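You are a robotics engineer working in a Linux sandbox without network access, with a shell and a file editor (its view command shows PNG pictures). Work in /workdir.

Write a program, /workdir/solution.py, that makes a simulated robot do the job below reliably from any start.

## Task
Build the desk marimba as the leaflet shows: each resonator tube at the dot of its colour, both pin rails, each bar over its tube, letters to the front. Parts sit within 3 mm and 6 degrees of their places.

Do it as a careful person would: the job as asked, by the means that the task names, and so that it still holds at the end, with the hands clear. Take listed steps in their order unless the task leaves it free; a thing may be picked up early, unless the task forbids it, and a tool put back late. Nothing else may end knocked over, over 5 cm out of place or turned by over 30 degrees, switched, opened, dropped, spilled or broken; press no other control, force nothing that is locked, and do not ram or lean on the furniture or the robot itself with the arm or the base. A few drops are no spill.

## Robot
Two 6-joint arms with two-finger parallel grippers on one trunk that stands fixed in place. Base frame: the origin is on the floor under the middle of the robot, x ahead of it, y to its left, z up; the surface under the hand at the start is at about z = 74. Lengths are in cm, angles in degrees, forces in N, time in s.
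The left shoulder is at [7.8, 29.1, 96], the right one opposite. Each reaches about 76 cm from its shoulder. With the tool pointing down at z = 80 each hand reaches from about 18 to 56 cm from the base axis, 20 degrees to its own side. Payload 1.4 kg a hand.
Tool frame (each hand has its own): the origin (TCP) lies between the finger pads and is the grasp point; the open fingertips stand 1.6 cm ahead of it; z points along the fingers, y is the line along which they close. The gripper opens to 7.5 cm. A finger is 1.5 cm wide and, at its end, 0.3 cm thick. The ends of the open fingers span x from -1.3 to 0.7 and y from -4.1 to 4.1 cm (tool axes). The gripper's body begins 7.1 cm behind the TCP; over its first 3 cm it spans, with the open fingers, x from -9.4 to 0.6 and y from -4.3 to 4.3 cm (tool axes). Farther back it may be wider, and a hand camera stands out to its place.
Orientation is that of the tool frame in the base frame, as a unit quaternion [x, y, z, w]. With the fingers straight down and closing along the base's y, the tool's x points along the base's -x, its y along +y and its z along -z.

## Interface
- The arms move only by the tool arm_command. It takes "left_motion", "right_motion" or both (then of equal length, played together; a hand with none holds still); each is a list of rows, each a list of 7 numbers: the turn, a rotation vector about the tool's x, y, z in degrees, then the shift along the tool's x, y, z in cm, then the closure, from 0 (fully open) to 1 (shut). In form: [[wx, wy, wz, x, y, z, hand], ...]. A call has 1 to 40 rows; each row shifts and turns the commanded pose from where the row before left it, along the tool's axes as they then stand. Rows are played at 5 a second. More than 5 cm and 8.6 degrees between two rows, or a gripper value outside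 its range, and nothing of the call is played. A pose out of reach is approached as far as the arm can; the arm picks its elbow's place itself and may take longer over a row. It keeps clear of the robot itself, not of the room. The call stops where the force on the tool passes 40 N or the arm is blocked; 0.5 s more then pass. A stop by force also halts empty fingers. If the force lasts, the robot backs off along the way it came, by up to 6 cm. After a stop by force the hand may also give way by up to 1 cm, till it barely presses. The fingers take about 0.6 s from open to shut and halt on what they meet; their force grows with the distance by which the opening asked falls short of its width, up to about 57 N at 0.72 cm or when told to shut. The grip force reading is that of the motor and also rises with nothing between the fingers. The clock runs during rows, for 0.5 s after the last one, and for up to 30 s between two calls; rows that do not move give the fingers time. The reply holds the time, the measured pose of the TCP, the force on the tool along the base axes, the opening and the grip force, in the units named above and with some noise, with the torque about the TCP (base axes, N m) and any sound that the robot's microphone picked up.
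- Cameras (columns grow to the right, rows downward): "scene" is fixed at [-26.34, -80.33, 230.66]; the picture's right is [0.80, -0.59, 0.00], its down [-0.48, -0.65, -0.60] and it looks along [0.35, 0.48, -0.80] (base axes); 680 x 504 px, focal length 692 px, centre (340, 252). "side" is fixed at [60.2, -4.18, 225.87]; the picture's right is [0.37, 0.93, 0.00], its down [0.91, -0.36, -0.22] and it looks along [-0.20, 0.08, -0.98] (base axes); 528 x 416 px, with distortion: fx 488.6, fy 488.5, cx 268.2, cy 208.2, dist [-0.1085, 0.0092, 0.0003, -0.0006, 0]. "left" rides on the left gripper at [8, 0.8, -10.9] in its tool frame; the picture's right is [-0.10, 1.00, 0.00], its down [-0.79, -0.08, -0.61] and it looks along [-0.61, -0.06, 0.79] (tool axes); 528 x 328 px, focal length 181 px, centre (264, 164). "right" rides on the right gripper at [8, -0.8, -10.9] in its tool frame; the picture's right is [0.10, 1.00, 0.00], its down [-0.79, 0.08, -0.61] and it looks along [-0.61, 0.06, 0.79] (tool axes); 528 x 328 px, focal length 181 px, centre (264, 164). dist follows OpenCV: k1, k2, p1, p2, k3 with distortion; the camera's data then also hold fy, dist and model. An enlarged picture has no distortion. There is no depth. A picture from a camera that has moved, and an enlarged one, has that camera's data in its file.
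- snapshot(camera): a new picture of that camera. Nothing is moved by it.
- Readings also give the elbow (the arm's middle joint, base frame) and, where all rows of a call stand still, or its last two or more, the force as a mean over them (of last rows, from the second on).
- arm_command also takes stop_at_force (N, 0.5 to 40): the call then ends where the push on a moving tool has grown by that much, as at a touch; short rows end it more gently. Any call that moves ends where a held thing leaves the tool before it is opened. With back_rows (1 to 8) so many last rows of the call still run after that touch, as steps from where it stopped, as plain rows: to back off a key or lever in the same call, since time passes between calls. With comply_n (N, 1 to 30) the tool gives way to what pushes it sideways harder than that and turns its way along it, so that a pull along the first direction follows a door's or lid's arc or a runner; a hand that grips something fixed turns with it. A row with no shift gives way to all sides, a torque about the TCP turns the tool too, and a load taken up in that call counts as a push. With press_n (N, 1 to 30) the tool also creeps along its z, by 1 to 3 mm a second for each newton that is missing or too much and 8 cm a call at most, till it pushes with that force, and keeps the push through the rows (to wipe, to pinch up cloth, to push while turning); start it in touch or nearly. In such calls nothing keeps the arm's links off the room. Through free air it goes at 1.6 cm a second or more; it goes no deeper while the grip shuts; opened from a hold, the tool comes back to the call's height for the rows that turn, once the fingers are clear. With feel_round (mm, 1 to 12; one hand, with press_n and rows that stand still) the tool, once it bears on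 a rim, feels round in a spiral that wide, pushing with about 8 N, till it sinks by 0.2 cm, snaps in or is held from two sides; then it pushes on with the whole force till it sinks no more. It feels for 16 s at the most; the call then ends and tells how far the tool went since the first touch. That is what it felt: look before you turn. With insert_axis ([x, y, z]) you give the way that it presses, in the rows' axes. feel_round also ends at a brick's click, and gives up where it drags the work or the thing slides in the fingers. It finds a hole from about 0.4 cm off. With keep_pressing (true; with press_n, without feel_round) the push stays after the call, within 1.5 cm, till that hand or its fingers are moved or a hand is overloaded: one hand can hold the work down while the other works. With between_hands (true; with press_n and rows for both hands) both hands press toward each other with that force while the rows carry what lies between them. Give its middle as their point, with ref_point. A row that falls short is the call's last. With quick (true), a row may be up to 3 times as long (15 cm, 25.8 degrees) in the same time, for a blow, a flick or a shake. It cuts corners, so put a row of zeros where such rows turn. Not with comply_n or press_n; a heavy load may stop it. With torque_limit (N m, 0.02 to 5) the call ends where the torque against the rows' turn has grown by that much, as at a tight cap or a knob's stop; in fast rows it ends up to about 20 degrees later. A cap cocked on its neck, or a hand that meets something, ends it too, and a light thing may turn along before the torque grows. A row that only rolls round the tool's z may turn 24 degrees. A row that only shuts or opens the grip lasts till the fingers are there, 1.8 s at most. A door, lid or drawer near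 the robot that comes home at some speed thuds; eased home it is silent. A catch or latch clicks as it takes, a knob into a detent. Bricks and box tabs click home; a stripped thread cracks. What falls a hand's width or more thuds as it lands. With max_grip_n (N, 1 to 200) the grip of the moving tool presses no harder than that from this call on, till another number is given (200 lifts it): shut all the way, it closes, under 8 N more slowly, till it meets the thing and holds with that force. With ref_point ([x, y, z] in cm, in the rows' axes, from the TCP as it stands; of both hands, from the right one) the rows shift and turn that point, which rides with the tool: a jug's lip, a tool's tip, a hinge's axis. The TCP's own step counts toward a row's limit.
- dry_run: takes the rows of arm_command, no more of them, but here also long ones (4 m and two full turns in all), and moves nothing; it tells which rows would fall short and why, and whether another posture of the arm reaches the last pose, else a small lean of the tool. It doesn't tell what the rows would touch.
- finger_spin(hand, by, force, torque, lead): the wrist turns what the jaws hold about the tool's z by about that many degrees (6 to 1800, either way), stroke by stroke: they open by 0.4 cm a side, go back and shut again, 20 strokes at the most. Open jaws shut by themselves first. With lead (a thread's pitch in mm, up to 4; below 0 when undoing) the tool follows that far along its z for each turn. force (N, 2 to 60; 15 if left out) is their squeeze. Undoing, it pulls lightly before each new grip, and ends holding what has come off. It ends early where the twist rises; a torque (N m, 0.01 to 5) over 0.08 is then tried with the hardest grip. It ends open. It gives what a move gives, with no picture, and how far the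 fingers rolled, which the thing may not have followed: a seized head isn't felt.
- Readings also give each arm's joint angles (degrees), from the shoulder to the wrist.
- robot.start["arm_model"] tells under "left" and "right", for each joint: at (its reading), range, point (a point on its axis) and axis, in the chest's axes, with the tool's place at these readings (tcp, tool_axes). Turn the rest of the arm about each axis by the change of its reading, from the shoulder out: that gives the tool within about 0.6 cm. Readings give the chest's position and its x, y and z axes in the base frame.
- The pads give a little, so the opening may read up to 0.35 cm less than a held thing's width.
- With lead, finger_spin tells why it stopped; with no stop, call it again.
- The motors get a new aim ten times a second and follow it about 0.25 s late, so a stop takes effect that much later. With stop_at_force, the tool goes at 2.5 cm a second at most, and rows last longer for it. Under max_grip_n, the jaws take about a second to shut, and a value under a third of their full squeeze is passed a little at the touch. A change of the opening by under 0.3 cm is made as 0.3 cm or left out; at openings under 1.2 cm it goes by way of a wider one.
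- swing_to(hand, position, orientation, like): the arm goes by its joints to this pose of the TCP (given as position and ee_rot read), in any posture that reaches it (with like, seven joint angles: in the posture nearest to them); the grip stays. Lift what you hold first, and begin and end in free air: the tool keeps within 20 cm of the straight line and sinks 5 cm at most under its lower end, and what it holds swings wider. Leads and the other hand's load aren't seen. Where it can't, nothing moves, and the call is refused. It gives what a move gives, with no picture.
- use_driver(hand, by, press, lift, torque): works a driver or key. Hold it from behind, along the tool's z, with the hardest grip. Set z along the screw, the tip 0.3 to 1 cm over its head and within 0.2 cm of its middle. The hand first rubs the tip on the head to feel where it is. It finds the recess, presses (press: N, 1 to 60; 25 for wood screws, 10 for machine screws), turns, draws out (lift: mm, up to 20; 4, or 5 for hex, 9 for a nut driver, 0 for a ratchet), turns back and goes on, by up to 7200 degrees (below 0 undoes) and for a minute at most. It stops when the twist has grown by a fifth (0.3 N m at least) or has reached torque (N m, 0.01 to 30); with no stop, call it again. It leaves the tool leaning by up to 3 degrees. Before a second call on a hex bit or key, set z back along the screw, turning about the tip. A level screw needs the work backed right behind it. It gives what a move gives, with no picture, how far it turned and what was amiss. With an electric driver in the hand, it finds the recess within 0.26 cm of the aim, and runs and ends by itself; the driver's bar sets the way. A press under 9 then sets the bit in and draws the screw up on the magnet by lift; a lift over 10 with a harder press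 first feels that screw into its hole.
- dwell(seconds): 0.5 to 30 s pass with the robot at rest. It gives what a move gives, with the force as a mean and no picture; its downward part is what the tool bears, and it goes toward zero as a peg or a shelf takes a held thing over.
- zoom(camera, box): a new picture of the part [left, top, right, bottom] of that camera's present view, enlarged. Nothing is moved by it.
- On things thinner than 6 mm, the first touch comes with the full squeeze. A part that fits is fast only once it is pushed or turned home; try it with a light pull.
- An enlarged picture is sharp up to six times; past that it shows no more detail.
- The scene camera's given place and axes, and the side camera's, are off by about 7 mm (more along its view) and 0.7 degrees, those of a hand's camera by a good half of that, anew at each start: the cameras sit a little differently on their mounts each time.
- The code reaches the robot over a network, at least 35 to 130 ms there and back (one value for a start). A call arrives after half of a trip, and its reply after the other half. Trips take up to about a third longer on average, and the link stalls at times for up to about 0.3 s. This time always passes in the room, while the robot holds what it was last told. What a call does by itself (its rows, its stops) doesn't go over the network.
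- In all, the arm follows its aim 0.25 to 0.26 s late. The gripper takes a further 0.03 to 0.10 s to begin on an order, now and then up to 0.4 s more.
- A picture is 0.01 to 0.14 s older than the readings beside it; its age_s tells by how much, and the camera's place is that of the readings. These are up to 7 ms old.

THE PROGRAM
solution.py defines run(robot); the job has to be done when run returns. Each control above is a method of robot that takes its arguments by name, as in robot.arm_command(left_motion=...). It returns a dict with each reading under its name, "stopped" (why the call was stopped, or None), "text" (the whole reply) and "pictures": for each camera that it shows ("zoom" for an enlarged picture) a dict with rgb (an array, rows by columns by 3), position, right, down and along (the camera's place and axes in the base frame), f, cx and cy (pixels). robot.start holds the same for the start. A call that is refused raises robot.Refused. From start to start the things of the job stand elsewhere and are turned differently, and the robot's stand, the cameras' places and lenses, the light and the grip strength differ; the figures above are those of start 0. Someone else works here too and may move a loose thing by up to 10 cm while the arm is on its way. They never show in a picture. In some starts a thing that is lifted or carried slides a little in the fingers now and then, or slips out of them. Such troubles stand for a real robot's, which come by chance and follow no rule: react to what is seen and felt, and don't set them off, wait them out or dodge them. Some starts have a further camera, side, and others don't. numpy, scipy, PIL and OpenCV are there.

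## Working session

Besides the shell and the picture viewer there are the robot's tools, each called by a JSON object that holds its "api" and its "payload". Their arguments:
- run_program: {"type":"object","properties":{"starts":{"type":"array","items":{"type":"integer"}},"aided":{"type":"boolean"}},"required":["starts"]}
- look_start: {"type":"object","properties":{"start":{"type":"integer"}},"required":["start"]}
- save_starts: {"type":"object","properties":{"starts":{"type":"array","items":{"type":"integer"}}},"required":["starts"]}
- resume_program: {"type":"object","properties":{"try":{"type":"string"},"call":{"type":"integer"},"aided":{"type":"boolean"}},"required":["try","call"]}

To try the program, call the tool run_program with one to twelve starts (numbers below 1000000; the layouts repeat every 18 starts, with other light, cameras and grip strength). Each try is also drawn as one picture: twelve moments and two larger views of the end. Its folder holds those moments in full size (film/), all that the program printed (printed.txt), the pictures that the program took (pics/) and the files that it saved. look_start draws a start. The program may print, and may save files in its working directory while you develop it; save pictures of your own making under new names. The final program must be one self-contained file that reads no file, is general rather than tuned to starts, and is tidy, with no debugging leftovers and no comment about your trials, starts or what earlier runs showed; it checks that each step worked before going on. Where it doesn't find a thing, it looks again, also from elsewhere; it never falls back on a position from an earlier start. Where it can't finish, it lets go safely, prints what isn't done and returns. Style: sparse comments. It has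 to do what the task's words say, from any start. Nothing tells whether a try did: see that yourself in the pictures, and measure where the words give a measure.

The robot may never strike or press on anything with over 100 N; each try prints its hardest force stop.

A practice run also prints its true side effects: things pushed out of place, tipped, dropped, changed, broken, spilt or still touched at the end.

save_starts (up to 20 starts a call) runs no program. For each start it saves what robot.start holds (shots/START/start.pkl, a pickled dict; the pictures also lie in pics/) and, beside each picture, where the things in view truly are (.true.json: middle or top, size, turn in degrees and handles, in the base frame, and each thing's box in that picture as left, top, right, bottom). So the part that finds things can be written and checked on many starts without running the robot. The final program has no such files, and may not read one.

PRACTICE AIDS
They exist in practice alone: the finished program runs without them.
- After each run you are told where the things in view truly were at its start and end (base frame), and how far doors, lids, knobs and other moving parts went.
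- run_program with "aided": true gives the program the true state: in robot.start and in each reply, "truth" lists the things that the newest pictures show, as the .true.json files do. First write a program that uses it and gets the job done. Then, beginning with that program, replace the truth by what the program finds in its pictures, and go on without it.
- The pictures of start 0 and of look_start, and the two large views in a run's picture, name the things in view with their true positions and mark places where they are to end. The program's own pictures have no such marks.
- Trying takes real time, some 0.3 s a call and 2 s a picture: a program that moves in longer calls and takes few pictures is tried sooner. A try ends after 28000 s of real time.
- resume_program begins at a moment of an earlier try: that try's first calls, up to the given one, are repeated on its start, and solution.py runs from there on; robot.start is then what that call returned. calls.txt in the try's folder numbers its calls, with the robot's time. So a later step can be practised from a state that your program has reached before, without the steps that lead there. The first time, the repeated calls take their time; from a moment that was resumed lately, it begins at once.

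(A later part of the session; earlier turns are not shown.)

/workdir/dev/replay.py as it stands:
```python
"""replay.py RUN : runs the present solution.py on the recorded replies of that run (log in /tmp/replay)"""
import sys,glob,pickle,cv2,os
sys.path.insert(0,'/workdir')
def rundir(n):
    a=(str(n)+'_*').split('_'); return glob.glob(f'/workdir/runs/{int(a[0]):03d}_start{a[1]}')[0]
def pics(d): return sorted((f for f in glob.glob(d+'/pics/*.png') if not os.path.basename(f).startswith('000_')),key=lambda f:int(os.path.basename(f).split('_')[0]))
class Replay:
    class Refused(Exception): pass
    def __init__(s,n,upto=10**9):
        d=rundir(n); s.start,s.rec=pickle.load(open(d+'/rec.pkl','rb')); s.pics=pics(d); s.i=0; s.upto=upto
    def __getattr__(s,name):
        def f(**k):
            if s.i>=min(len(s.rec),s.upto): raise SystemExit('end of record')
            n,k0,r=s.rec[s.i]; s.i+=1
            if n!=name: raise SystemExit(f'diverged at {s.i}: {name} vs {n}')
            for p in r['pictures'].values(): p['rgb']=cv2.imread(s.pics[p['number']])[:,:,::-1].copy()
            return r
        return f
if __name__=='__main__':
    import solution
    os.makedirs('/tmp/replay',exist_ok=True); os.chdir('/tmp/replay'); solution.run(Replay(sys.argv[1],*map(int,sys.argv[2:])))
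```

```bash
cd /workdir; cat src/e_*.py src/f_*.py
```

```text
# ---------------------------------------------------------------- driving an arm

# Parts of a hand camera's field: left, top, right, bottom.
WHOLE, MIDDLE, FINGERTIPS = (0, 0, 1, 1), (0.17, 0, 0.83, 0.66), (0.32, 0.28, 0.68, 0.64)
HALVES = (0, 0, 0.6, 0.6), (0.4, 0, 1, 0.6)


class Setback(Exception):
    """A step did not work out."""


class Arm:
    """One arm and its camera. Poses are true ones: the readings' tilt and height errors are learnt."""

    def __init__(self, robot, hand):
        self.robot, self.hand = robot, hand
        self.note(robot.start)
        picture = robot.start["pictures"].get(hand) or self.picture(WHOLE)
        self.size = picture["rgb"].shape[1::-1]
        axes = Rotation.from_matrix(np.transpose([picture[k] for k in ("right", "down", "along")]))
        self.mount = inverse(self.reading) @ rigid(axes.as_matrix(), picture["position"])
        self.white = np.percentile(picture["rgb"], 85, axis=(0, 1))
        self.home = rigid(pointing(0), (26, 38 * SIDE[hand], 98))
        self.opening, self.held, self.grip = FULL_GAP, None, None
        self.postures, self.errors, self.weights = np.zeros((0, 6)), np.zeros((0, 3)), np.zeros((0, 3))

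    def note(self, reply):
        rot = Rotation.from_quat(reply[f"{self.hand}_ee_rot"]).as_matrix()
        self.reading = rigid(rot, reply[f"{self.hand}_position"])
        self.gap = reply[f"{self.hand}_finger_gap"]
        self.force = np.array(reply[f"{self.hand}_ft_force"])

    def kinship(self, postures):
        return 1 + np.exp(-0.5 * (norm(postures[..., None, :] - self.postures) / 70) ** 2)

    def corrected(self, poses, sign=1):
        """True poses for readings or, with sign -1, the readings that give true poses."""
        q = joint_angles(self.hand, poses)
        error = sign * self.kinship(q) @ self.weights
        tilt = Rotation.from_rotvec(q[..., :1] * UP, degrees=True).apply(error * (1, 1, 0))
        poses = poses.copy()
        poses[..., :3, :3] = Rotation.from_rotvec(tilt, degrees=True).as_matrix() @ poses[..., :3, :3]
        poses[..., 2, 3] += error[..., 2]
        return poses

    def learn(self, change):
        """Takes in that the hand is truly tilted about x and y, and higher, by so much more."""
        q = joint_angles(self.hand, self.reading)
        error = self.kinship(q) @ self.weights + turn(0, 0, -q[0]) @ change
        apart = norm(self.postures - q) > 8
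        self.postures, self.errors = np.vstack([self.postures[apart], q]), np.vstack([self.errors[apart], error])
        noise = np.diag(np.r_[np.full(apart.sum(), 0.02), 1e-5])
        self.weights = np.linalg.solve(self.kinship(self.postures) + noise, self.errors)

    @property
    def pose(self):
        return self.corrected(self.reading)

    def margin(self, poses):
        """Both the true joints and their readings have to stay in range."""
        return np.minimum(reach_margin(self.hand, poses), reach_margin(self.hand, self.corrected(poses, -1)))

    def within_reach(self, pose, margin=2):
        """The pose, moved toward or away from the arm's base as little as is needed to reach it."""
        out = unit((apply(pose, WRIST) - ARM_BASE[self.hand]) * (1, 1, 0))
        shifts = np.arange(-25, 25, 0.25)
        poses = np.array([shifted(pose, s * out) for s in shifts])
        return poses[np.argmax(np.minimum(self.margin(poses), margin) - 0.01 * np.abs(shifts))]

    def play(self, steps, rest=1, **options):
        closure = 1 - self.opening / FULL_GAP
        steps = np.diff(np.cumsum([np.zeros(6), *steps, *np.zeros((rest, 6))], 0).round(2), axis=0)
        rows = [[*step, float(closure)] for step in steps.round(2).tolist()]
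        for first in range(0, len(rows), 40):
            reply = self.robot.arm_command(**{f"{self.hand}_motion": rows[first:first + 40]}, **options)
            self.note(reply)
            if self.held:
                self.held.pose = self.pose @ self.grip
                if self.gap < 0.6 * self.held.width:
                    part, self.held = self.held, None
                    raise Setback(f"the {part.name} slipped out")
            if reply["stopped"] and "stop_at_force" in options:
                return
            if reply["stopped"]:
                raise Setback(f"the {self.hand} arm was stopped: {reply['stopped']}")

    def follow(self, poses, pace=3.2, **options):
        steps, last = [], self.reading
        for pose in poses:
            start, aim = last, self.corrected(pose, -1)
            whole = inverse(start) @ aim
            count = 1 + int(max(norm(whole[:3, 3]), norm(turn_of(whole)) / 2.5) / pace)
            for i in range(count):
                reached = blend(start, aim, (i + 1) / count)
                step, last = inverse(last) @ reached, reached
                steps.append([*turn_of(step), *step[:3, 3]])
        self.play(steps, **options)

    def settle(self, target, points, within, rounds=3):
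        """Comes down to the target, always the same way so that friction acts alike, till the points are there."""
        start = run_up(self.hand, target)
        for _ in range(rounds):
            self.follow([start, start, target], 0.7)
            off = apply(self.pose, points) - apply(target, points)
            if norm(off * (1, 1, 0.4)).max() < within:
                break

    @property
    def outside(self):
        """Points on the hand and on what it holds, in the tool frame."""
        points = gripper(max(self.gap, self.opening))
        return np.vstack([points, apply(self.grip, self.held.shell)]) if self.held else points

    def over(self, pose, height, room=None):
        """A pose so much higher, within reach and, the higher the more, clear of the robot's base plate."""
        room = min(0.45 * height, 2.2) if room is None else room
        points = apply(raised(pose, height), self.outside)
        out = next((x for x in np.arange(0, 8, 0.25) if plate_room(points + (x, 0, 0)).min() >= room), 8)
        return self.within_reach(shifted(pose, (out, 0, height)), min(2 * room - 2, 2))

    def travel(self, target, level):
        """Goes up until all is above the level, then across, to as near over the target as the arm gets."""
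        def lack(pose):
            return max(0, level - apply(pose, self.outside)[:, 2].min())

        up = lack(self.pose)
        rise = [self.over(self.pose, height) for height in (*np.arange(3, up, 3), up)]
        end = self.over(target, lack(target), 2.2)
        across = [self.within_reach(raised(pose, lack(pose))) for pose in crossing(self.hand, rise[-1], end)]
        self.follow(rise[:-1] + across)
        log("travel", self.hand, show(end), "off", self.pose[:3, 3] - end[:3, 3], joint_angles(self.hand, self.reading).round())  #dbg
        if norm(self.pose[:3, 3] - end[:3, 3]) > 1:
            self.follow([end])
        if norm(self.pose[:3, 3] - end[:3, 3]) > 4:
            raise Setback(f"the {self.hand} arm fell short")

    def swing_home(self):
        aim = self.corrected(self.home, -1)
        self.note(self.robot.swing_to(hand=self.hand, position=aim[:3, 3].tolist(),
                                      orientation=Rotation.from_matrix(aim[:3, :3]).as_quat().tolist()))

    def open_to(self, gap):
        self.opening, self.held = min(gap, FULL_GAP), None
        self.play([], rest=3)

    def shut(self, force=40):
        self.opening = 0.0
        self.play([], rest=6, max_grip_n=force)

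    def picture(self, crop):
        if crop == WHOLE:
            return self.robot.snapshot(camera=self.hand)["pictures"][self.hand]
        corners = [round(share * side) for share, side in zip(crop, 2 * self.size)]
        return self.robot.zoom(camera=self.hand, box=corners)["pictures"]["zoom"]

    def look(self, *crops):
        """Views of the given parts of the camera's field."""
        tool = self.pose
        pad = grid((-0.15, 0.15), (-0.1, 0.1), (0.2,))
        hidden = [(finger(side, self.gap)[:, None] + pad).reshape(-1, 3) for side in (-1, 1)]
        hidden = [apply(tool, points) for points in hidden + [grid((-9.4, 1.5), (-4.8, 4.8), (-6.5, -12))]]
        return [View(self.picture(crop), tool @ self.mount, self.white, hidden) for crop in crops]

    def calibrate(self):
        """Finds the camera's white from the table and its place on the hand from the fingertips."""
        whites, brightest = [], 0
        for tilt, inward in ((30, 15), (-12, 15), (15, 7), (0, 0)):
            place = self.home[:3, 3] + (tilt / 4, -SIDE[self.hand] * inward, 0)
            self.travel(rigid(pointing(0, tilt), place), TABLE + 18)
            view = self.look(WHOLE)[0]
            pixels = view.project(grid(np.arange(26, 52.0), SIDE[self.hand] * np.arange(10, 44.0), [TABLE]))
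            colours = view.rgb[view.cells(pixels[view.sees(pixels)])] * self.white
            whites.append(np.median(colours[colours.sum(1) >= np.percentile(colours.sum(1), 60)], 0))
            close = self.picture(FINGERTIPS)
            brightest = np.maximum(brightest, cv2.GaussianBlur(close["rgb"], (0, 0), 1))
        self.white = np.median(whites, 0)
        view = View({**close, "rgb": brightest}, self.mount, self.white)
        cv2.imwrite(f"tips_{self.hand}.png", brightest[..., ::-1])  #dbg
        light = view.rgb.max(2)
        _, labels = cv2.connectedComponents((light < np.percentile(light, (8, 60)) @ (0.6, 0.4)).astype(np.uint8))
        lhs, rhs = np.zeros((3, 3)), np.zeros(3)
        for side, roots in zip((-1, 1), np.array_split(labels[-1], 2)):
            cells = np.argwhere(labels == np.bincount(roots[roots > 0], minlength=1).argmax())
            top = cells[cells[:, 0] < cells[:, 0].min() + 7]
            ray = unit(view.rays(np.array([[top[:, 1].mean() + 0.5, top[:, 0].min()]]))[0])
            across = np.eye(3) - np.outer(ray, ray)
            lhs, rhs = lhs + across, rhs + across @ (0.5, side * (self.gap / 2 + 0.12), 1.5)
        place = np.linalg.lstsq(lhs, rhs, rcond=None)[0]
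        log("mount", self.hand, self.gap, place - self.mount[:3, 3], self.white)  #dbg
        if norm(place - self.mount[:3, 3]) < 2.6:
            self.mount[:3, 3] = place


# ---------------------------------------------------------------- what is where

RESTING = [0, 1, 5]
DESK_WIDTH = 120.0
FAIR, GOOD = 0.62, 0.74
ROBOT = [box(BLACK, 0, 0, *2 * BASE_PLATE[1, :2], *BASE_PLATE[:, 2])], np.eye(4)


def clearance(solid, points):
    """Distance of points from a solid and from the space under it."""
    flat = np.abs(points[..., :2] - (solid.x, solid.y))
    side = norm(flat) - solid.half[0] if solid.round else norm(np.maximum(flat - solid.half, 0))
    return np.hypot(np.maximum(side, 0), np.maximum(points[..., 2] - solid.high, 0))


def off_table(pose):
    """Tilt about x and y, and height over the table."""
    return np.r_[np.degrees(np.cross(UP, pose[:3, 2]))[:2], pose[2, 3] - TABLE]


def level_error(fits, pivot, doubt):
    """Tilt about the pivot and height by which things that stand on the table seem to be off it."""
    error = np.zeros(3)
    for slack in (30, 10, 3, 1, 1):
        lhs, rhs = np.diag(1 / np.square(doubt)), np.zeros(3)
        for found in fits:
            if lean(found.pose) < 15:
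                x, y, _ = np.radians(found.pose[:3, 3] - pivot)
                rows = np.array([(1, 0, 0), (0, 1, 0), (y, -x, 1)])
                weight = np.linalg.inv(found.spread[np.ix_(RESTING, RESTING)] + np.diag((0.1, 0.1, 0.006)))
                off = off_table(found.pose) - rows @ error
                weight /= (1 + off @ weight @ off / (12 * slack ** 2)) ** 2
                lhs, rhs = lhs + rows.T @ weight @ rows, rhs + rows.T @ weight @ off_table(found.pose)
        error = np.linalg.solve(lhs, rhs)
    return error


def grounded(pose, spread, rest=np.eye(4)):
    """The likeliest pose at rest on the table, unless the thing plainly lies higher or otherwise."""
    base, lever = pose @ inverse(rest), np.eye(6)
    lever[3:, :3] = np.radians(np.cross(np.eye(3), (base - pose)[:3, 3])).T
    spread = lever @ spread @ lever.T
    off, doubt = off_table(base), spread[np.ix_(RESTING, RESTING)]
    if lean(base) > 20 or off[2] > -0.3 and off @ np.linalg.solve(doubt + np.diag((2, 2, 0.05)), off) > 14:
        return pose
    change = -spread[:, RESTING] @ np.linalg.solve(doubt + np.diag((0.02, 0.02, 0.001)), off)
    return planar(*(base[:2, 3] + change[3:5]), TABLE, heading(base[:3, 0]) + change[2]) @ rest


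def best_of(fits):
    return max(filter(None, fits), key=lambda found: found.quality * found.count ** 0.15, default=None)


def bare_ends(views, bar, pose):
    """For a bar that seems to lie face down: 1 if both ends are seen to be bare, -1 if one shows a dot, else 0."""
    bare = {}
    for view, side in itertools.product(views, (-1, 1)):
        dot, wood = (view.project(apply(pose, ring(0, side * (bar.high[1] - y), 0, 0.7, 10))) for y in (1.7, 4.2))
        if view.sees(dot).all() and view.sees(wood).all():
            dot, wood = (np.median(view.rgb[view.cells(pixels)], 0) for pixels in (dot, wood))
            bare[side] = norm(dot - wood) < 0.35 * norm(wood)
    return len(bare) // 2 if all(bare.values()) else -1


def streaks(views, tube, pose):
    """How streaky, like bare metal, the pictures are where the body of a tube seen from its side would be."""
    middles, shown = apply(pose, grid([0], [0], tube.entry - np.array([1, 1.35, 1.7]))), []
    for view in views:
        across = unit(np.cross(pose[:3, 2], (view.pose - pose)[:3, 3]))
        pixels = view.project(middles[:, None] + np.outer(np.linspace(-1.8, 1.8, 13), across))
        (chroma, brightness), seen = shade(view.colours(pixels)), view.sees(pixels)
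        grey = np.maximum(abs(chroma[:, 1:]), abs(chroma[:, :-1])) < 0.08
        shown.extend((grey * np.tanh(abs(np.diff(brightness)) / 0.15))[seen[:, 1:] & seen[:, :-1]])
    return (sum(shown) + 2) / (len(shown) + 8)


class Desk:
    """The map of the kit, kept up from the hands' pictures."""

    def __init__(self):
        self.frame = Frame()
        self.tubes, self.rails, self.bars = [*map(Tube, range(8))], [Rail(1), Rail(-1)], [*map(Bar, range(8))]
        self.parts = self.tubes + self.rails + self.bars
        self.area = self.wall = None

    def known(self, but=None):
        return [b for b in [self.frame, *self.parts] if b.pose is not None and b is not but]

    @property
    def ceiling(self):
        return TABLE + BOARD_TOP + PIN_TOP + (2 if any(rail.seated for rail in self.rails) else 1)

    def carried_by(self, body):
        return [part for part in self.parts if part.seated and body is self.frame]

    def move(self, body, pose):
        body.pose = pose
        for part in self.carried_by(body):
            part.pose = pose @ part.seat

    def near_seat(self, part):
        return norm((self.frame.pose @ part.seat - part.pose)[:2, 3]) < 3

    def room(self, points, but=None):
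        """Free distance round points, up to 4 cm."""
        room = np.minimum(plate_room(points), 4)
        for body in self.known(but):
            shell = apply(body.pose, body.shell)
            low, high = shell.min(0) - 4, shell.max(0) + 4
            near = (points[..., 0] > low[0]) & (points[..., 1] > low[1]) & (points < high).all(-1)
            local = apply(inverse(body.pose), points[near])
            if lean(body.pose) < 20:
                apart = np.min([clearance(s, local) for s in body.solids if s.high - s.low > 0.1], 0)
            else:
                apart = norm(local - np.clip(local, body.low, body.high))
            room[near] = np.minimum(room[near], apart)
        return room

    def refit(self, views, body, pose, loose, search):
        carried = self.carried_by(body)
        bodies = [(body.solids, np.eye(4), 0)]
        bodies += [(part.solids, part.seat, 0 if part in self.rails else 0.1) for part in carried]
        others = [(other.solids, other.pose) for other in self.known(body)
                  if other not in carried and not body.coincides(pose, other)]
        found = fit(views, bodies, pose, loose, [*others, ROBOT], search)
        note_fit(views, body, [b[:2] for b in bodies], others, found)  #dbg
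        return found

    def examine(self, views, body, guess, loose, search):
        """The body's fit near the guess, or None if it is not there."""
        found = self.refit(views, body, guess, loose, search)
        doubtful = body in self.rails or body is self.frame and not (found.quality > GOOD and found.hues > 0)
        # Pins and holes fit just as well a station farther on; only the ends and the colours tell.
        for step in (-PITCH, PITCH) if doubtful and found.quality > 0.3 else ():
            for _ in STATIONS:
                other = self.refit(views, body, found.pose @ planar(step, 0, 0), loose, 0.4)
                if other.score < found.score + 6 + 0.01 * found.count:
                    break
                found = other
        to_eye = unit((views[0].pose - found.pose)[:3, 3])
        if body in self.tubes and 45 < lean(found.pose) < 135 and abs(found.pose[:3, 2] @ to_eye) < 0.4:
            flipped = found.pose @ rigid(turn(180, 0, 0), (2 * body.entry + COLLAR) * UP)
            if streaks(views, body, flipped) > 1.3 * streaks(views, body, found.pose):
                found = self.refit(views, body, flipped, loose, 0.4)
        if body in self.bars and lean(found.pose) > 90:
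            found = found._replace(hues=bare_ends(views, body, found.pose) if found.quality > GOOD else -1)
        if found.quality > FAIR and any(body.coincides(found.pose, other) for other in self.known(body)):
            if body in self.rails or lean(found.pose) > 90:
                return None
            found = self.refit(views, body, found.pose, loose, 0.4)
        return found if found.quality > FAIR and found.count >= body.least_edges and found.hues >= 0 else None

    def track(self, views, body):
        """The body's fit near where it was."""
        fits = []
        for yaw, search in ((0, 1.4), (5, 1.4), (-5, 1.4), (0, 2.8)):
            guess = turned(body.pose, turn(0, 0, yaw), views[0].pose[:3, 3])
            fits += filter(None, [self.examine(views, body, guess, (4, 4, 5, 1.5, 1.5, 1), search)])
            if fits and fits[-1].quality > GOOD:
                break
        return max(fits, key=lambda found: found.quality, default=None)

    def detect(self, views, body, fallen=False):
        """The body's best fit anywhere in view; a fallen one may lie on its side or on the frame."""
        def on_desk(points):
            if fallen:
                near = (points[:, 2] < TABLE + PLATE_TOP + 0.4) | (self.room(points - 2 * UP, body) < 4)
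            else:
                near = body.pose is None or norm(points - body.centre) < 15 + norm(body.high)
            return near & (points[:, 0] > 10) & (points[:, 0] < 75) & (norm(points - views[0].pose[:3, 3]) < 62)

        lies = [lie for lie in body.lies if fallen or not lie.then]
        heights = (0, PLATE_TOP + 0.5, BOARD_TOP + PIN_TOP - 1) if fallen else (0,)
        guesses = [pose for lie, height in itertools.product(lies, heights) for pose in candidates(
            views[0], body.solids, raised(lie.rest, TABLE + height), lie.key, on_desk, 6 if lie.then else 3)]
        for bar in [part for part in self.carried_by(body) if isinstance(part, Bar)][::3]:
            guesses += [pose @ inverse(bar.seat) for pose in candidates(
                views[0], bar.solids, planar(0, 0, TABLE + bar.seat[2, 3]), bar.lies[0].key, on_desk, 1)]
        loose = (15, 15, 15, 2, 2, 2) if fallen else (4, 4, 5, 2, 2, 1.5)
        fits = [self.examine(views, body, guess, loose, 0.9) for guess in guesses]
        fits = [found for found in fits if found and found.score > 0.7 * body.least_edges and (found.hues or body in self.rails)
                and np.trace(found.spread[3:5, 3:5]) < 1 and found.pose[2, 3] > TABLE - 3]
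        return best_of(fits)

    def recover(self, views, part):
        """The best fit of a part that may have fallen."""
        kept = self.track(views, part) if part.pose is not None else None
        return best_of([kept, self.detect(views, part), self.detect(views, part, fallen=True)])

    def sits(self, views, part):
        """Whether the part is in its seat, in views that the frame was just fitted to; None if it is hidden."""
        seat = self.frame.pose @ part.seat
        found = self.refit(views, part, seat, (1, 1, 0.3, 0.05, 0.05, 0.3), 0.5)
        marks = part.feet + part.solids[0].high * UP
        off = apply(found.pose, marks) - apply(seat, marks)
        log("  sits", part.name, "%.2f/%d" % (found.quality, found.count), found.hues, *off)  #dbg
        if 0 < found.count < part.least_edges:
            return None
        return bool(found.quality > 0.55 and found.hues >= 0 and norm(off).max() < 0.3)

    def observe(self, arm, views, wanted=(), fallen=False):
        """Updates the wanted bodies and those near the hand, levels the arm by them, returns those seen."""
        tcp = arm.pose[:3, 3]
        near = {}
        for body in self.known(arm.held):
            shell = apply(body.pose, body.shell)
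            if not body.seated and views[0].sees(views[0].project(shell)).mean() > 0.3:
                near[body] = norm(shell - tcp).min()
        reach = 20 + 0.6 * (tcp[2] - TABLE)
        bodies = [*wanted, *(body for body in sorted(near, key=near.get)[:6] if near[body] < reach)]
        bodies += [rail for rail in self.rails if rail in near and set(wanted) & set(self.rails)]
        fits = {}
        lost = [body for body in wanted if fallen and body is not self.frame]
        for body in sorted(dict.fromkeys(bodies), key=lambda body: body.pose is None or body in lost):
            if body in lost:
                found = self.recover(views, body)
            else:
                found = body.pose is not None and self.track(views, body) or self.detect(views, body)
            if found:
                fits[body] = found
                self.move(body, found.pose)
            else:  #dbg
                log("   missed", body.name)  #dbg
        error = level_error(fits.values(), tcp, (1.5, 1.5, 0.5) if len(arm.postures) > 2 else (4, 4, 1))
        mend = raised(turned(np.eye(4), turn(-error[0], -error[1], 0), tcp), -error[2])
        if fits:
            arm.learn(-error)
        for view in views:
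            view.pose = arm.pose @ arm.mount
        if arm.held:
            arm.held.pose = arm.pose @ arm.grip
        log("  observe", arm.hand, "level", error, *(f"| {b.name} {f.quality:.2f}/{f.count} {off_table(mend @ f.pose)}" for b, f in fits.items()))  #dbg
        for body, found in fits.items():
            body.pose = mend @ found.pose
            body.find_lie()
            self.move(body, grounded(body.pose, found.spread, body.lie.rest))
        return list(fits)
```

```bash
cd /workdir; cat src/g_*.py
```

```text
# ---------------------------------------------------------------- choosing grasps

EXTRA_STOP = 5.0


def elbow_room(desk, part, tools, gap):
    """The hand's least clearance in each pose, as a multiple of how far off it may be there."""
    local = gripper(gap)
    points = carry(tools, local)
    table = 3 * (points[..., 2] - TABLE) - 0.6 * np.maximum(norm(local) - 3, 0)
    room = np.min([desk.room(points, part), table, desk.wall - 1 - points[..., 1]], 0)
    wrist = desk.wall - 9.5 - carry(tools, [WRIST])[:, 0, 1]
    plate = 0.3 + 1.5 * plate_room(carry(tools, gripper(FULL_GAP))).min(1)
    return np.min([(room / (0.1 + 0.06 * norm(local - PAD))).min(1), wrist, plate], 0)


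def free_places(desk, part, rest, headings, most):
    """Poses among the kit in which the part can be put down to be taken anew, and their costs."""
    low, high = desk.area.min(0), desk.area.max(0)
    spots = [p for p in grid(np.arange(22, desk.frame.pose[0, 3], 3.5), np.arange(low[1], high[1], 6), [TABLE])
             if cv2.pointPolygonTest(desk.area, tuple(p[:2]), True) > 1]
    poses = np.array([planar(*spot, yaw) for spot in spots for yaw in headings]) @ rest
    points = carry(poses, part.shell[apply(rest, part.shell)[:, 2] < 0.5])
    room = np.min([desk.room(points, part), (high + 3 - points[..., :2]).min(-1),
                   (points[..., :2] - (BASE_PLATE[1, 0], low[1] - 3)).min(-1)], (0, 2))
    cost = 4 * (1 - room / 4) ** 2 + norm(poses[:, :2, 3] - (desk.frame.pose[:2, 3] - (18, 0))) / 25
    free = np.flatnonzero(room > 0.9)
    best = free[np.argsort(cost[free])[:most]]
    return poses[best], cost[best]


def tipped(part, lie, angle):
    """The part's pose, from its pose at rest, when it is tipped over one of its lower edges."""
    rot = turn(angle, 0, 0)
    return turned(np.eye(4), rot, part.shell[np.argmin(part.shell @ (lie.rest[2, :3] @ rot))])


def lowering(part, tip, grasp):
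    """Tool poses about a righted part, from touching down to letting go.

    A part that touches down steeply is laid flat over its lower edge while it swivels in the fingers.
    """
    first = tipped(part, part.lie.then, tip) @ grasp
    last, poses = rigid(pointing(heading(first[:3, 1]) - 90, 25)), [first]
    for share in np.linspace(0, 1, 13)[1:] if abs(tip) > 45 else ():
        rot = blend(first, last, share)[:3, :3]
        hold = apply(tipped(part, part.lie.then, tip * (1 - 0.98 * share)) @ grasp, PAD)
        poses.append(rigid(rot, hold - rot @ PAD))
    return np.array(poses)


Goal = namedtuple("Goal", "pose final tip")


class Route:
    """The cheapest way of a part, by either hand and with up to two stops on the table.

    It ends in the part's seat or, if the part has fallen over, where it is righted.
    A makeshift's way ends at a stop of the main route.
    """

    def __init__(self, desk, arms, part, lie, main=None):
        self.desk, self.arms, self.part, self.lie, self.main = desk, arms, part, lie, main

    def strain(self, arm, tools, rise):
        """How hard it is for the arm to come down to each tool pose from rise above it; inf if it can't."""
        shape, tools = tools.shape[:-2], tools.reshape(-1, 4, 4)
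        cost = np.full(len(tools), np.inf)
        index = np.flatnonzero((reach_margin(arm.hand, tools) > -10) & (SIDE[arm.hand] * tools[:, 1, 3] > -22))
        for chunk in np.array_split(index, 1 + len(index) // 1500) if len(index) else ():
            low = tools[chunk]
            margin = np.minimum(arm.margin(low), arm.margin(planar(0, 0, rise) @ low) + 2)
            chunk, low, margin = chunk[margin > 0], low[margin > 0], margin[margin > 0]
            room = elbow_room(self.desk, self.part, low, self.lie.width + 0.2)
            cost[chunk] = (6 * np.maximum(1 - margin / 15, 0) ** 2 + 7 * np.maximum(1 - room / 3, 0) ** 2
                           + np.where(room > 0.3, 0, np.where(room > 0, 15, np.inf))
                           + 2 * (sight_room(planar(0, 0, 2) @ low, low[:, :3, 3] - 3 * UP) < 0.8)
                           + (norm(joint_angles(arm.hand, low)[:, 4:]) / 130) ** 2)
        return cost.reshape(shape)

    def strains(self, poses):
        """By arm, pose, spin and grasp."""
        tools = (poses[:, None] @ self.lie.spins)[:, :, None] @ self.lie.grasps
        return np.array([self.strain(arm, tools, 3) for arm in self.arms])

    @cached_property
    def places_to_right(self):
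        return free_places(self.desk, self.part, self.lie.then.rest, range(0, 360, 15), 1200)

    @property
    def ends(self):
        if self.main:
            return self.main.stops[0], self.main.stops[1] + EXTRA_STOP
        if self.lie.then:
            return self.places_to_right
        return self.desk.frame.pose @ self.part.seat @ self.lie.spins, np.zeros(len(self.lie.spins))

    def end_strains(self, arm, grasps, slack):
        """By tip, end and grasp."""
        part, (ends, costs) = self.part, self.ends
        if not self.lie.then:
            return self.strain(arm, planar(0, 0, 0.5) @ ends[:, None] @ grasps, part.entry + slack)[None]
        table = np.zeros((len(self.lie.tips), len(ends), len(grasps)))
        for cost, tip in zip(table, self.lie.tips):
            for tools in np.stack([lowering(part, tip, grasp)[::4] for grasp in grasps], 1):
                live = np.isfinite(cost)
                cost[live] = np.maximum(cost[live], self.strain(arm, (ends[:, None] @ tools)[live], 9))
            cost += costs[:, None] + abs(tip) / 10
        return table

    @cached_property
    def to_end(self):
        """By arm and grasp."""
        return np.array([self.end_strains(arm, self.lie.grasps, 2).min((0, 1), initial=np.inf)
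                         for arm in self.arms]) + self.lie.awkward

    @cached_property
    def stops(self):
        """The stops, the cost from each on, and by arm and grasp the cost by way of the best stop."""
        headings = range(0, 360 // len(self.lie.spins), 30)
        poses, cost = free_places(self.desk, self.part, self.lie.rest, headings, 40 + 15 * len(headings))
        there, rest = self.strains(poses).min(2), self.to_end
        for _ in range(2):
            onward = cost + EXTRA_STOP + (there + (self.lie.awkward + rest)[:, None]).min((0, 2))
            by_stop = (there + onward[:, None]).min(1, initial=np.inf)
            rest = np.minimum(self.to_end, by_stop)
        return poses, onward, by_stop

    def first_grasp(self, used):
        """The cost, the arm, the part's pose in the spin that suits it, and the grasp; used ones are shunned."""
        poses, grasps = self.part.pose @ self.lie.spins, self.lie.grasps
        here = self.strains(self.part.pose[None])[:, 0] + self.lie.awkward
        for arm, tool in used:
            unlike = norm((poses[:, None] @ grasps - tool) @ np.r_[CAMERA_BLOCK, 1])
            here[self.arms.index(arm)] += 4 * np.exp(-(unlike / 4) ** 2)
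        total = here + self.to_end[:, None]
        if total.min() > here.min() + self.to_end.min() + EXTRA_STOP:
            total = np.minimum(total, here + self.stops[2][:, None])
        arm, spin, grasp = np.unravel_index(total.argmin(), total.shape)
        return total.min(), self.arms[arm], poses[spin], grasps[grasp]

    def grasp_of(self, arm):
        """The grasp as it is seen, less what may be an error of sight, and how awkward it is."""
        grasp = inverse(arm.grip)
        apart = self.lie.grasps - grasp
        like = np.argmin(norm(apart @ np.r_[CAMERA_BLOCK, 1]) + norm(apart[:, :3, 3]))
        return shifted(grasp, apart[like, :3, 3].clip(-0.5, 0.5)), self.lie.awkward[like]

    def best_stop(self, arm):
        """The best stop for the part as the arm now holds it, if any, and the cost by way of it."""
        stops = self.stops[0][:, None] @ self.lie.spins
        cost = self.strain(arm, stops @ self.grasp_of(arm)[0], 3) + self.stops[1].clip(0, 99)[:, None]
        if not np.isfinite(cost).any():
            return None, np.inf
        return stops[np.unravel_index(cost.argmin(), cost.shape)], cost.min()

    def goal(self, arm):
        """Where the arm best takes the part as it now holds it."""
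        grasp, awkward = self.grasp_of(arm)
        direct = self.end_strains(arm, grasp[None], 1)[..., 0] + awkward - 2
        log("destination direct %.1f best %.1f" % (direct.min(), self.to_end.min()))  #dbg
        if direct.min() > self.to_end.min() + EXTRA_STOP:
            stop, cost = self.best_stop(arm)
            if cost < direct.min():
                return Goal(stop, False, 0)
        if not np.isfinite(direct.min()):
            raise Setback(f"the {self.part.name} cannot be taken anywhere as it is held")
        tip, end = np.unravel_index(direct.argmin(), direct.shape)
        return Goal(self.ends[0][end], True, self.lie.tips[tip] if self.lie.then else 0)


def plan(desk, arms, part, used):
    """The part's best route, and the arm, pose and grasp that it begins with."""
    main = Route(desk, arms, part, part.lie)
    routes = [main, *(Route(desk, arms, part, lie, main) for lie in part.lie.makeshifts)]
    starts = {route: route.first_grasp(used) for route in routes}
    route = min(routes, key=lambda route: starts[route][0])
    cost, arm, pose, grasp = starts[route]
    if not np.isfinite(cost):
        raise Setback(f"no way to take the {part.name} to its place")
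    part.width = route.lie.width
    log("plan", part.name, part.lies.index(part.lie), arm.hand, show(pose @ grasp), "makeshift", routes.index(route), "totals", np.array([s[0] for s in starts.values()]))  #dbg
    return route, arm, pose, grasp
```

```bash
cd /workdir; cat src/h_*.py
```

```text
# ---------------------------------------------------------------- the job

# Places to look from, for the left hand: x, y, z, yaw and tilt.
LOOKOUTS = [(26, 38, 98, 0, 0), (26, 12, 98, 0, 0), (41, 37, 97, 0, 8), (30, 22, 94, -80, 10),
            (24, 36, 95, 0, -12), (40, 14, 97, -20, 12), (36, 30, 96, 50, 10), (48, 30, 94, -15, 15)]
SWIVEL_GRIP = 6


def close_ups(part):
    return HALVES if isinstance(part, Rail) else [MIDDLE]


class Job:
    def __init__(self, robot):
        self.desk = Desk()
        self.arms = [Arm(robot, hand) for hand in HANDS]
        self.mishaps = (Setback, robot.Refused, np.linalg.LinAlgError)
        self.tried, self.source = set(), None

    def park(self, arm):
        if norm(arm.pose[:3, 3] - arm.home[:3, 3]) > 3:
            try:
                arm.travel(arm.home, self.desk.ceiling)
            except Setback:
                if arm.pose[2, 3] < self.desk.ceiling:
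                    raise
                arm.swing_home()

    def go_over(self, arm, target):
        for other in self.arms:
            if other is not arm:
                self.park(other)
        arm.travel(target, self.desk.ceiling)

    def search(self, wanted, fallen=False, least=0):
        """Looks from one place after another until all the wanted bodies are seen; returns the others."""
        places = [(arm, rigid(pointing(SIDE[arm.hand] * yaw, tilt), (x, SIDE[arm.hand] * y, z)))
                  for x, y, z, yaw, tilt in LOOKOUTS for arm in self.arms if not arm.held]
        if wanted[0].pose is not None:
            places.sort(key=lambda place: norm(apply(place[1], (-6, 0, 20))[:2] - wanted[0].centre[:2]))
        for count, (arm, place) in enumerate(places):
            if not wanted and count >= least:
                break
            try:
                self.go_over(arm, place)
            except Setback as setback:
                print(f"While looking round: {setback}")
                self.park(arm)
            if arm.opening < FULL_GAP:
                arm.open_to(FULL_GAP)
            seen = self.desk.observe(arm, arm.look(WHOLE, *HALVES), wanted, fallen)
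            wanted = [body for body in wanted if body not in seen]
        return wanted

    def survey(self):
        desk = self.desk
        for arm in self.arms:
            arm.calibrate()
        if desk.frame in self.search([desk.frame, *desk.parts], least=6):
            raise Setback("the frame was not found")
        corners = np.vstack([apply(body.pose, body.shell) for body in desk.known()])
        desk.area = cv2.convexHull(corners[:, :2].astype(np.float32))[:, 0]
        desk.wall = desk.frame.pose[1, 3] + DESK_WIDTH / 2
        log_map(self)  #dbg

    def sees(self, arm, body, crop=WHOLE):
        """Looks for the body from where the hand is, and once more in more detail if need be."""
        return any(body in self.desk.observe(arm, arm.look(*crops), [body]) for crops in ([crop], [WHOLE, MIDDLE]))

    def opening_for(self, part, tool):
        """The widest opening that leaves the fingers as much room outside as inside."""
        for extra in (2.4, 1.8, 1.3, 0.9, 0.6):
            if self.desk.room(apply(tool, gripper(part.width + extra)), part).min() > 0.4 * extra:
                return part.width + extra
        return part.width + 0.35

    def vantage(self, arm, part, tool, height):
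        """A pose over the tool pose or, if the robot's base plate hides the part from there, farther out."""
        over = arm.over(tool, height)
        poses = np.array([shifted(over, (out, 0, 0)) for out in np.arange(0, 14, 0.1)])
        first = np.argmax(np.minimum(sight_room(poses, tool[:3, 3] - 3 * UP), 0.8))
        pose = poses[first]
        while first and self.desk.room(apply(pose, arm.outside), part).min() < min(0.03 * first, 0.7):
            pose = raised(pose, 0.3)
        return arm.within_reach(pose, 0) if first else over

    def pick(self, arm, route, grasp):
        """Takes the part; returns False if it lies so differently that the grasp must be chosen anew."""
        part, planned = route.part, route.part.pose @ grasp
        self.go_over(arm, self.vantage(arm, part, planned, 8))
        for crop, height in ((WHOLE, 4.0), (WHOLE, 1.7), *3 * [(MIDDLE, 1.7)]):
            if not self.sees(arm, part, crop):
                raise Setback(f"the {part.name} is not where it was")
            poses = part.pose @ part.lie.spins
            part.pose = poses[np.argmax((poses @ grasp)[:, :3, 1] @ planned[:3, 1])]
            target = part.pose @ grasp
            change = inverse(planned) @ target
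            off = (self.vantage(arm, part, target, 1.7) - arm.pose)[:3, 3]
            log("  pick", height, "off", off, turn_of(inverse(arm.pose) @ target), "change", change[:3, 3], turn_of(change))  #dbg
            if (norm(change[:3, 3]) > 3.5 or norm(turn_of(change)) > 12
                    or not np.isfinite(route.strain(arm, target, 1.5))):
                return False
            above = (arm.pose - target)[2, 3]
            heights = np.linspace(above, height, 2 + int(above / 4))
            if norm(off * (1, 1, 0.4)) < 0.35:
                break
            arm.opening = max(self.opening_for(part, target), part.width + 0.8)
            way = [self.vantage(arm, part, target, h) for h in heights]
            arm.follow(way, 2)
            if (arm.pose - way[-1])[2, 3] > 1.5:
                raise Setback(f"something is in the way to the {part.name}")
        if norm((target - arm.pose)[:2, 3]) > 0.4:
            arm.follow([arm.over(target, h) for h in heights], 1.2)
        if norm((arm.over(target, 1.7) - arm.pose)[:3, 3]) > 1.2:
            raise Setback(f"the hand did not get over the {part.name}")
        arm.follow([arm.over(target, 1.4), target], 1)
        if abs(arm.pose[2, 3] - target[2, 3]) > 0.1:
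            arm.follow([target], 1)
        log("  at", (target - arm.pose)[:3, 3], arm.force)  #dbg
        if norm((target - arm.pose)[:3, 3]) > 0.7:
            raise Setback(f"the fingers did not get round the {part.name}")
        arm.shut()
        log("  gap", arm.gap, arm.force)  #dbg
        if not -0.9 < arm.gap - part.width < 0.6:
            raise Setback(f"the fingers missed the {part.name}")
        arm.held, arm.grip, self.source = part, inverse(arm.pose) @ part.pose, part.pose
        arm.grip[1, 3] = inverse(grasp)[1, 3]
        self.lift(arm)
        return True

    def lift(self, arm):
        """Draws the held part out from under the robot's plate if need be, lifts it and sees how it is held."""
        part, start = arm.held, arm.pose
        top = arm.over(start, 3)
        arm.follow([raised(top, -2.8), top] if top[0, 3] > start[0, 3] + 0.2 else [top], 1.5)
        if sight_room(arm.pose, arm.pose[:3, 3] - 3 * UP) < 0.8:
            arm.travel(arm.pose, self.desk.ceiling)
        for search in (0.6, 1.2):
            if self.check_grip(arm, arm.look(*close_ups(part)), (6, 3, 2, 0.15, 0.4, 0.4), search):
                return
        raise Setback(f"the {part.name} is not held as it should be")

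    def check_grip(self, arm, views, loose, search):
        part = arm.held
        found = self.desk.refit(views, part, arm.pose @ arm.grip, loose, search)
        d = inverse(arm.pose @ arm.grip) @ found.pose  #dbg
        log("   grip %.2f/%d" % (found.quality, found.count), turn_of(d), d[:3, 3])  #dbg
        seen = found.quality > 0.5 or isinstance(part, Tube) and found.score > 0
        if seen:
            part.pose, arm.grip = found.pose, inverse(arm.pose) @ found.pose
        return seen

    def release(self, arm):
        part = arm.held
        arm.open_to(self.opening_for(part, arm.pose))
        arm.follow([raised(arm.pose, 2), arm.over(arm.pose, 5)], 1.5)

    def put_down(self, arm, rest, tip=0):
        """Sets the held part on the table, tipped at first by so much; returns whether it is seen there."""
        def way():
            return rest @ (lowering(part, tip, inverse(arm.grip)) if tip else [inverse(arm.grip)])

        part = arm.held
        self.go_over(arm, way()[0])
        for height in (2.0, 0.0):
            views = arm.look(WHOLE)
            self.desk.observe(arm, views)
            guard = {} if self.check_grip(arm, views, (6, 2, 2, 0.1, 0.5, 0.5), 0.8) else {"stop_at_force": 15}
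            first, *onward = way()
            down = [arm.over(first, h) for h in np.linspace((arm.pose - first)[2, 3], height, 3)]
            if onward and not height:
                arm.shut(SWIVEL_GRIP)
                down += onward
            arm.follow(down, 0.8 + height, **guard)
        log("  put", show(part.pose), arm.force)  #dbg
        self.release(arm)
        part.pose = rest
        return part in self.desk.observe(arm, arm.look(WHOLE), [part])

    def offsets(self, arm, seat):
        """Looks; returns how far each foot of the held part is from its seat, in the frame's axes."""
        desk, part = self.desk, arm.held
        views = arm.look(*close_ups(part))
        if not (self.check_grip(arm, views, (2, 0.5, 0.5, 0.04, 0.2, 0.2), 0.4)
                or self.check_grip(arm, views, (12, 2, 2, 0.1, 1, 1), 1.4)):
            raise Setback(f"the {part.name} has shifted in the fingers")
        found = desk.refit(views, desk.frame, desk.frame.pose, (1, 1, 1, 0.3, 0.3, 0.3), 0.5)
        if found.quality < GOOD:
            found = desk.track(views, desk.frame) or desk.detect(views, desk.frame) or found
        if found.quality < 0.55:
            raise Setback("the frame is out of sight")
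        desk.move(desk.frame, found.pose)
        off = apply(inverse(found.pose) @ part.pose, part.feet) - apply(seat, part.feet)
        log("  offsets %.2f/%d" % (found.quality, found.count), *(off - part.entry * UP), turn_of(inverse(seat) @ inverse(found.pose) @ part.pose), arm.force)  #dbg
        return off

    def insert(self, arm, goal):
        """Lowers the held part into its seat by sight; where it meets something, it lifts and aims anew."""
        desk, part = self.desk, arm.held
        seat = inverse(desk.frame.pose) @ goal
        self.go_over(arm, raised(goal, part.entry + 3) @ inverse(arm.grip))
        if not self.sees(arm, desk.frame):
            raise Setback("the frame is not where it was")

        nudges = [np.zeros(2), np.zeros(2), *ring(0, 0, 0, 1.3 * part.play, 4)[[0, 2, 1, 3], :2]]
        aim, height, waits, free = part.entry + 1.3, np.inf, 0, arm.force[2]
        for _ in range(50):
            target = desk.frame.pose @ shifted(seat, (*nudges[0], aim)) @ inverse(arm.grip)
            if arm.margin(target) < -2:
                raise Setback(f"the place of the {part.name} is out of reach")
            if aim > part.entry:
                arm.settle(target, apply(arm.grip, part.feet), 0.8 * part.play if aim < part.entry + 0.5 else 0.5)
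            else:
                arm.follow([target], 0.7)
            grip, off = arm.grip, self.offsets(arm, seat)
            last, height, push = height, off[:, 2].max(), arm.force[2] - free
            lagging = height > aim + 0.45 and (push > 4 or height > last - 0.3)
            blocked = aim < part.entry and (push > 9 or lagging or norm(turn_of(inverse(grip) @ arm.grip)) > 3.5)
            if height < (min(1.6, part.entry - 0.8) if blocked else 0.35):
                return self.release(arm)
            if blocked:
                log("  BLOCKED")  #dbg
                arm.follow([arm.within_reach(raised(arm.pose, 1.0 + height - aim), -2)], 1.2)
                aim, waits = height + 0.35 if height < part.entry - 1 else part.entry + 0.3, 0
                if len(nudges) == 1:
                    break
                nudges.pop(0)
            elif aim > part.entry and waits < 4 and (height > part.entry + 0.7
                                                     or norm(off[:, :2] - nudges[0]).max() > part.play):
                aim, waits = part.entry + 0.3, waits + 1
            else:
                aim = max(0.1, height - (1.0 if height > part.entry - 0.6 else 1.6))
        raise Setback(f"the {part.name} does not go in")

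    def inspect(self, arm, parts, *crops):
        """Sees which of the parts sit in their places."""
        views = arm.look(*crops)
        found = self.desk.track(views, self.desk.frame) or self.desk.detect(views, self.desk.frame)
        if found:
            self.desk.move(self.desk.frame, found.pose)
            for part in parts:
                sits = self.desk.sits(views, part)
                part.seated = part.seated if sits is None else sits
            self.desk.move(self.desk.frame, grounded(found.pose, found.spread))

    def review(self, parts):
        """Inspects the parts from in front of the whole frame."""
        frame = self.desk.frame.pose
        arm = self.arms[int(frame[1, 3] < 0)]
        yaw = wrap(2 * heading(frame[:3, 1])) / 2
        self.go_over(arm, rigid(pointing(yaw, 16), frame[:3, 3] + turn(0, 0, yaw) @ (-7, 0, 25)))
        arm.open_to(FULL_GAP)
        self.inspect(arm, parts, WHOLE, *HALVES)

    def withdraw(self, arm):
        """Ends a failed step with the hand empty and clear."""
        for attempt in range(4):
            try:
                if arm.held and attempt < 3:
                    arm.travel(arm.pose, self.desk.ceiling)
                    route = Route(self.desk, self.arms, arm.held, arm.held.lie)
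                    stop = None if attempt else route.best_stop(arm)[0]
                    self.put_down(arm, self.source if stop is None else stop)
                elif arm.opening == 0:
                    arm.open_to(arm.gap + 0.8)
                return arm.travel(arm.pose, self.desk.ceiling)
            except self.mishaps as mishap:
                print(f"While letting go: {mishap}")

    def fit_part(self, part):
        used, setbacks, lost = [], 0, part.pose is None or part in self.tried
        self.tried.add(part)
        for _ in range(16):
            arm = None
            try:
                if lost and part.pose is not None and self.desk.near_seat(part):
                    self.review([part])
                if part.seated or setbacks > 4 or lost and self.search([part], fallen=True):
                    return
                route, arm, part.pose, grasp = plan(self.desk, self.arms, part, used)
                used.append((arm, part.pose @ grasp))
                lost = False
                if not self.pick(arm, route, grasp):
                    continue
                goal = route.goal(arm)
                if goal.final and not part.lie.then:
                    self.insert(arm, goal.pose)
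                    self.inspect(arm, [part], *close_ups(part))
                    lost = not part.seated
                else:
                    lost = not self.put_down(arm, goal.pose, goal.tip) or goal.final
            except self.mishaps as mishap:
                print(f"{part.name}: {mishap}")
                if arm:
                    self.withdraw(arm)
                elif lost:
                    return
                setbacks, lost = setbacks + 1, True

    def build(self):
        self.survey()
        desk = self.desk
        rails = sorted(desk.rails, key=lambda rail: -(desk.frame.pose @ rail.seat)[0, 3])
        if all(rail.pose is not None for rail in rails):
            rails[0].pose, rails[1].pose = sorted((rail.pose for rail in rails), key=lambda pose: -pose[0, 3])
        for step in (desk.tubes, rails, desk.bars):
            if step[0].name.split()[1] not in KINDS: continue  #dbg
            for _ in range(3):
                for part in step:
                    if not part.seated:
                        log("=====", part.name)  #dbg
                        self.fit_part(part)
                        log("=====", part.name, "seated" if part.seated else "FAILED")  #dbg
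                self.review([part for part in step if part.seated])
                if all(part.seated for part in step):
                    break
                if GO_ON: break  #dbg
            else:
                raise Setback("a step of the leaflet could not be finished")

    def finish(self):
        for arm in sorted(self.arms, key=lambda arm: not arm.held):
            try:
                if arm.opening == 0:
                    self.withdraw(arm)
                self.park(arm)
            except Exception as error:
                print(f"The {arm.hand} hand is not parked: {error}")


def run(robot):
    job = Job(robot)
    try:
        job.build()
    except Exception as error:
        print(f"Stopped: {error}")
        log(traceback.format_exc())  #dbg
    job.finish()
    undone = [part.name for part in job.desk.parts if not part.seated]
    print("Not in place: " + ", ".join(undone) if undone else "The marimba is built.")
```

```bash
cd /workdir; cat dev/touch.py; cat dev/calls.py; cat dev/x_drop.py dev/x_make.py; cat dev/lg; ls runs | tail -20; ls runs/020* | head -40
```

```text
"""touch.py RUN:call:hand ... : where along the hand a contact lies"""
import sys,pickle; sys.path[:0]=['/workdir','/workdir/dev']
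from solution import *; from replay import rundir
import builtins; print=builtins.print
for a in sys.argv[1:]:
    n,c,h=a.split(':'); r=pickle.load(open(rundir(n)+'/rec.pkl','rb'))[1][int(c)-1][2]
    T=rigid(Rotation.from_quat(r[h+'_ee_rot']).as_matrix(),r[h+'_position']); F=np.array(r[h+'_ft_force']); M=np.array(r[h+'_wrist_torque'])*100
    print(a,show(T),'gap',r[h+'_finger_gap'],'F',F,'lever',np.cross(F,M)/(F@F))
"""calls.py RUN call... : the call's rows and reply"""
import sys,pickle,numpy as np
sys.path[:0]=['/workdir','/workdir/dev']
from replay import rundir
np.set_printoptions(precision=2,suppress=True,linewidth=200)
start,rec=pickle.load(open(rundir(sys.argv[1])+'/rec.pkl','rb'))
for c in map(int,sys.argv[2:]):
    n,k,r=rec[c-1]; hand=next((h for h in('left','right') if h+'_motion' in k),k.get('camera'))
    if n=='arm_command':
        rows=np.array(k[hand+'_motion']); print(c,hand,len(rows),'rows',*rows[:6])
    print(c,*[f"{a.split('_',1)[1]} {r[a]}" for a in r if a.startswith(hand+'_') and 'rot' not in a],'t',r['clock'],r['stopped'])
import os
_rng = np.random.default_rng(int.from_bytes(os.urandom(4), "little"))
DROPS = set()
_travel, _cmd = Arm.travel, None
class Dropper:
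    def __init__(s, robot): s.r = robot; s.armed = False
    def __getattr__(s, n): return getattr(s.r, n)
    def arm_command(s, **k):
        if s.armed:
            key = next(a for a in k if a.endswith("motion")); rows = k[key]
            i = int(_rng.uniform() ** 1.3 * max(len(rows) - 2, 1))
            for r in rows[i:i + 2]: r[6] = 1 - (s.armed.width + 0.9) / 7.5
            rows += [[0, 0, 0, 0, 0, 0, 1]] * min(4, 40 - len(rows))
            log("!! DROP", s.armed.name, i, len(rows)); s.armed = False
        return s.r.arm_command(**k)
def _t(self, target, level):
    if self.held in DROPS and norm((target - self.pose)[:3, 3]) > 3:
        DROPS.discard(self.held); self.robot.armed = self.held
    return _travel(self, target, level)
Arm.travel = _t
_job = Job.__init__
def _ji(self, robot):
    _job(self, Dropper(robot)); d = self.desk
    DROPS.update([*_rng.choice(d.tubes, NDROP[0], replace=False), *_rng.choice(d.rails, NDROP[1], replace=False), *_rng.choice(d.bars, NDROP[2], replace=False)])
Job.__init__ = _ji
NDROP = (2, 1, 2)
GO_ON = True
NDROP = (4, 0, 0); MAX_CALLS = 1000
_FORCE = {}
_fg = Route.first_grasp
def _f(self, used):
    r = _fg(self, used); lie = self.part.lie
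    if lie.makeshifts:
        want = _FORCE.setdefault(self.part, [None, None, *lie.makeshifts][_rng.integers(2 + len(lie.makeshifts))])
        if self.lie is lie.makeshifts[-1]: _FORCE[self.part] = None
        if want and self.lie is not want: return (r[0] + 50, *r[1:])
    return r
Route.first_grasp = _f
GO_ON = False
#!/bin/bash
# lg RUN_START from to [width] [pattern]
n=$(printf %03d ${1%_*}); awk -v a=$2 -v b=$3 '$1>=a && $1<=b' /workdir/runs/${n}_start${1#*_}/log.txt | grep -E "${5:-.}" | sed -E 's/^ *([0-9]+) +[0-9]+s +/\1 /; s/ +/ /g; s/\[ /[/g; s/ \]/]/g; s/([[ -])0\./\1./g' | cut -c1-${4:-150}
019_start31
019_start32
019_start33
019_start35
019_start36
019_start43
019_start45
019_start52
020_start0
020_start1
020_start10
020_start11
020_start12
020_start13
020_start2
020_start3
020_start4
020_start6
020_start7
020_start9
runs/020_start0:
calls.txt
film
film.png
fits.pkl
log.txt
pics
printed.txt
rec.pkl
solution.py
tips_left.png
tips_right.png

runs/020_start1:
calls.txt
film
film.png
fits.pkl
log.txt
pics
printed.txt
rec.pkl
solution.py
tips_left.png
tips_right.png

runs/020_start10:
calls.txt
film
film.png
fits.pkl
log.txt
pics
printed.txt
rec.pkl
solution.py
tips_left.png
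tips_right.png

runs/020_start11:
```

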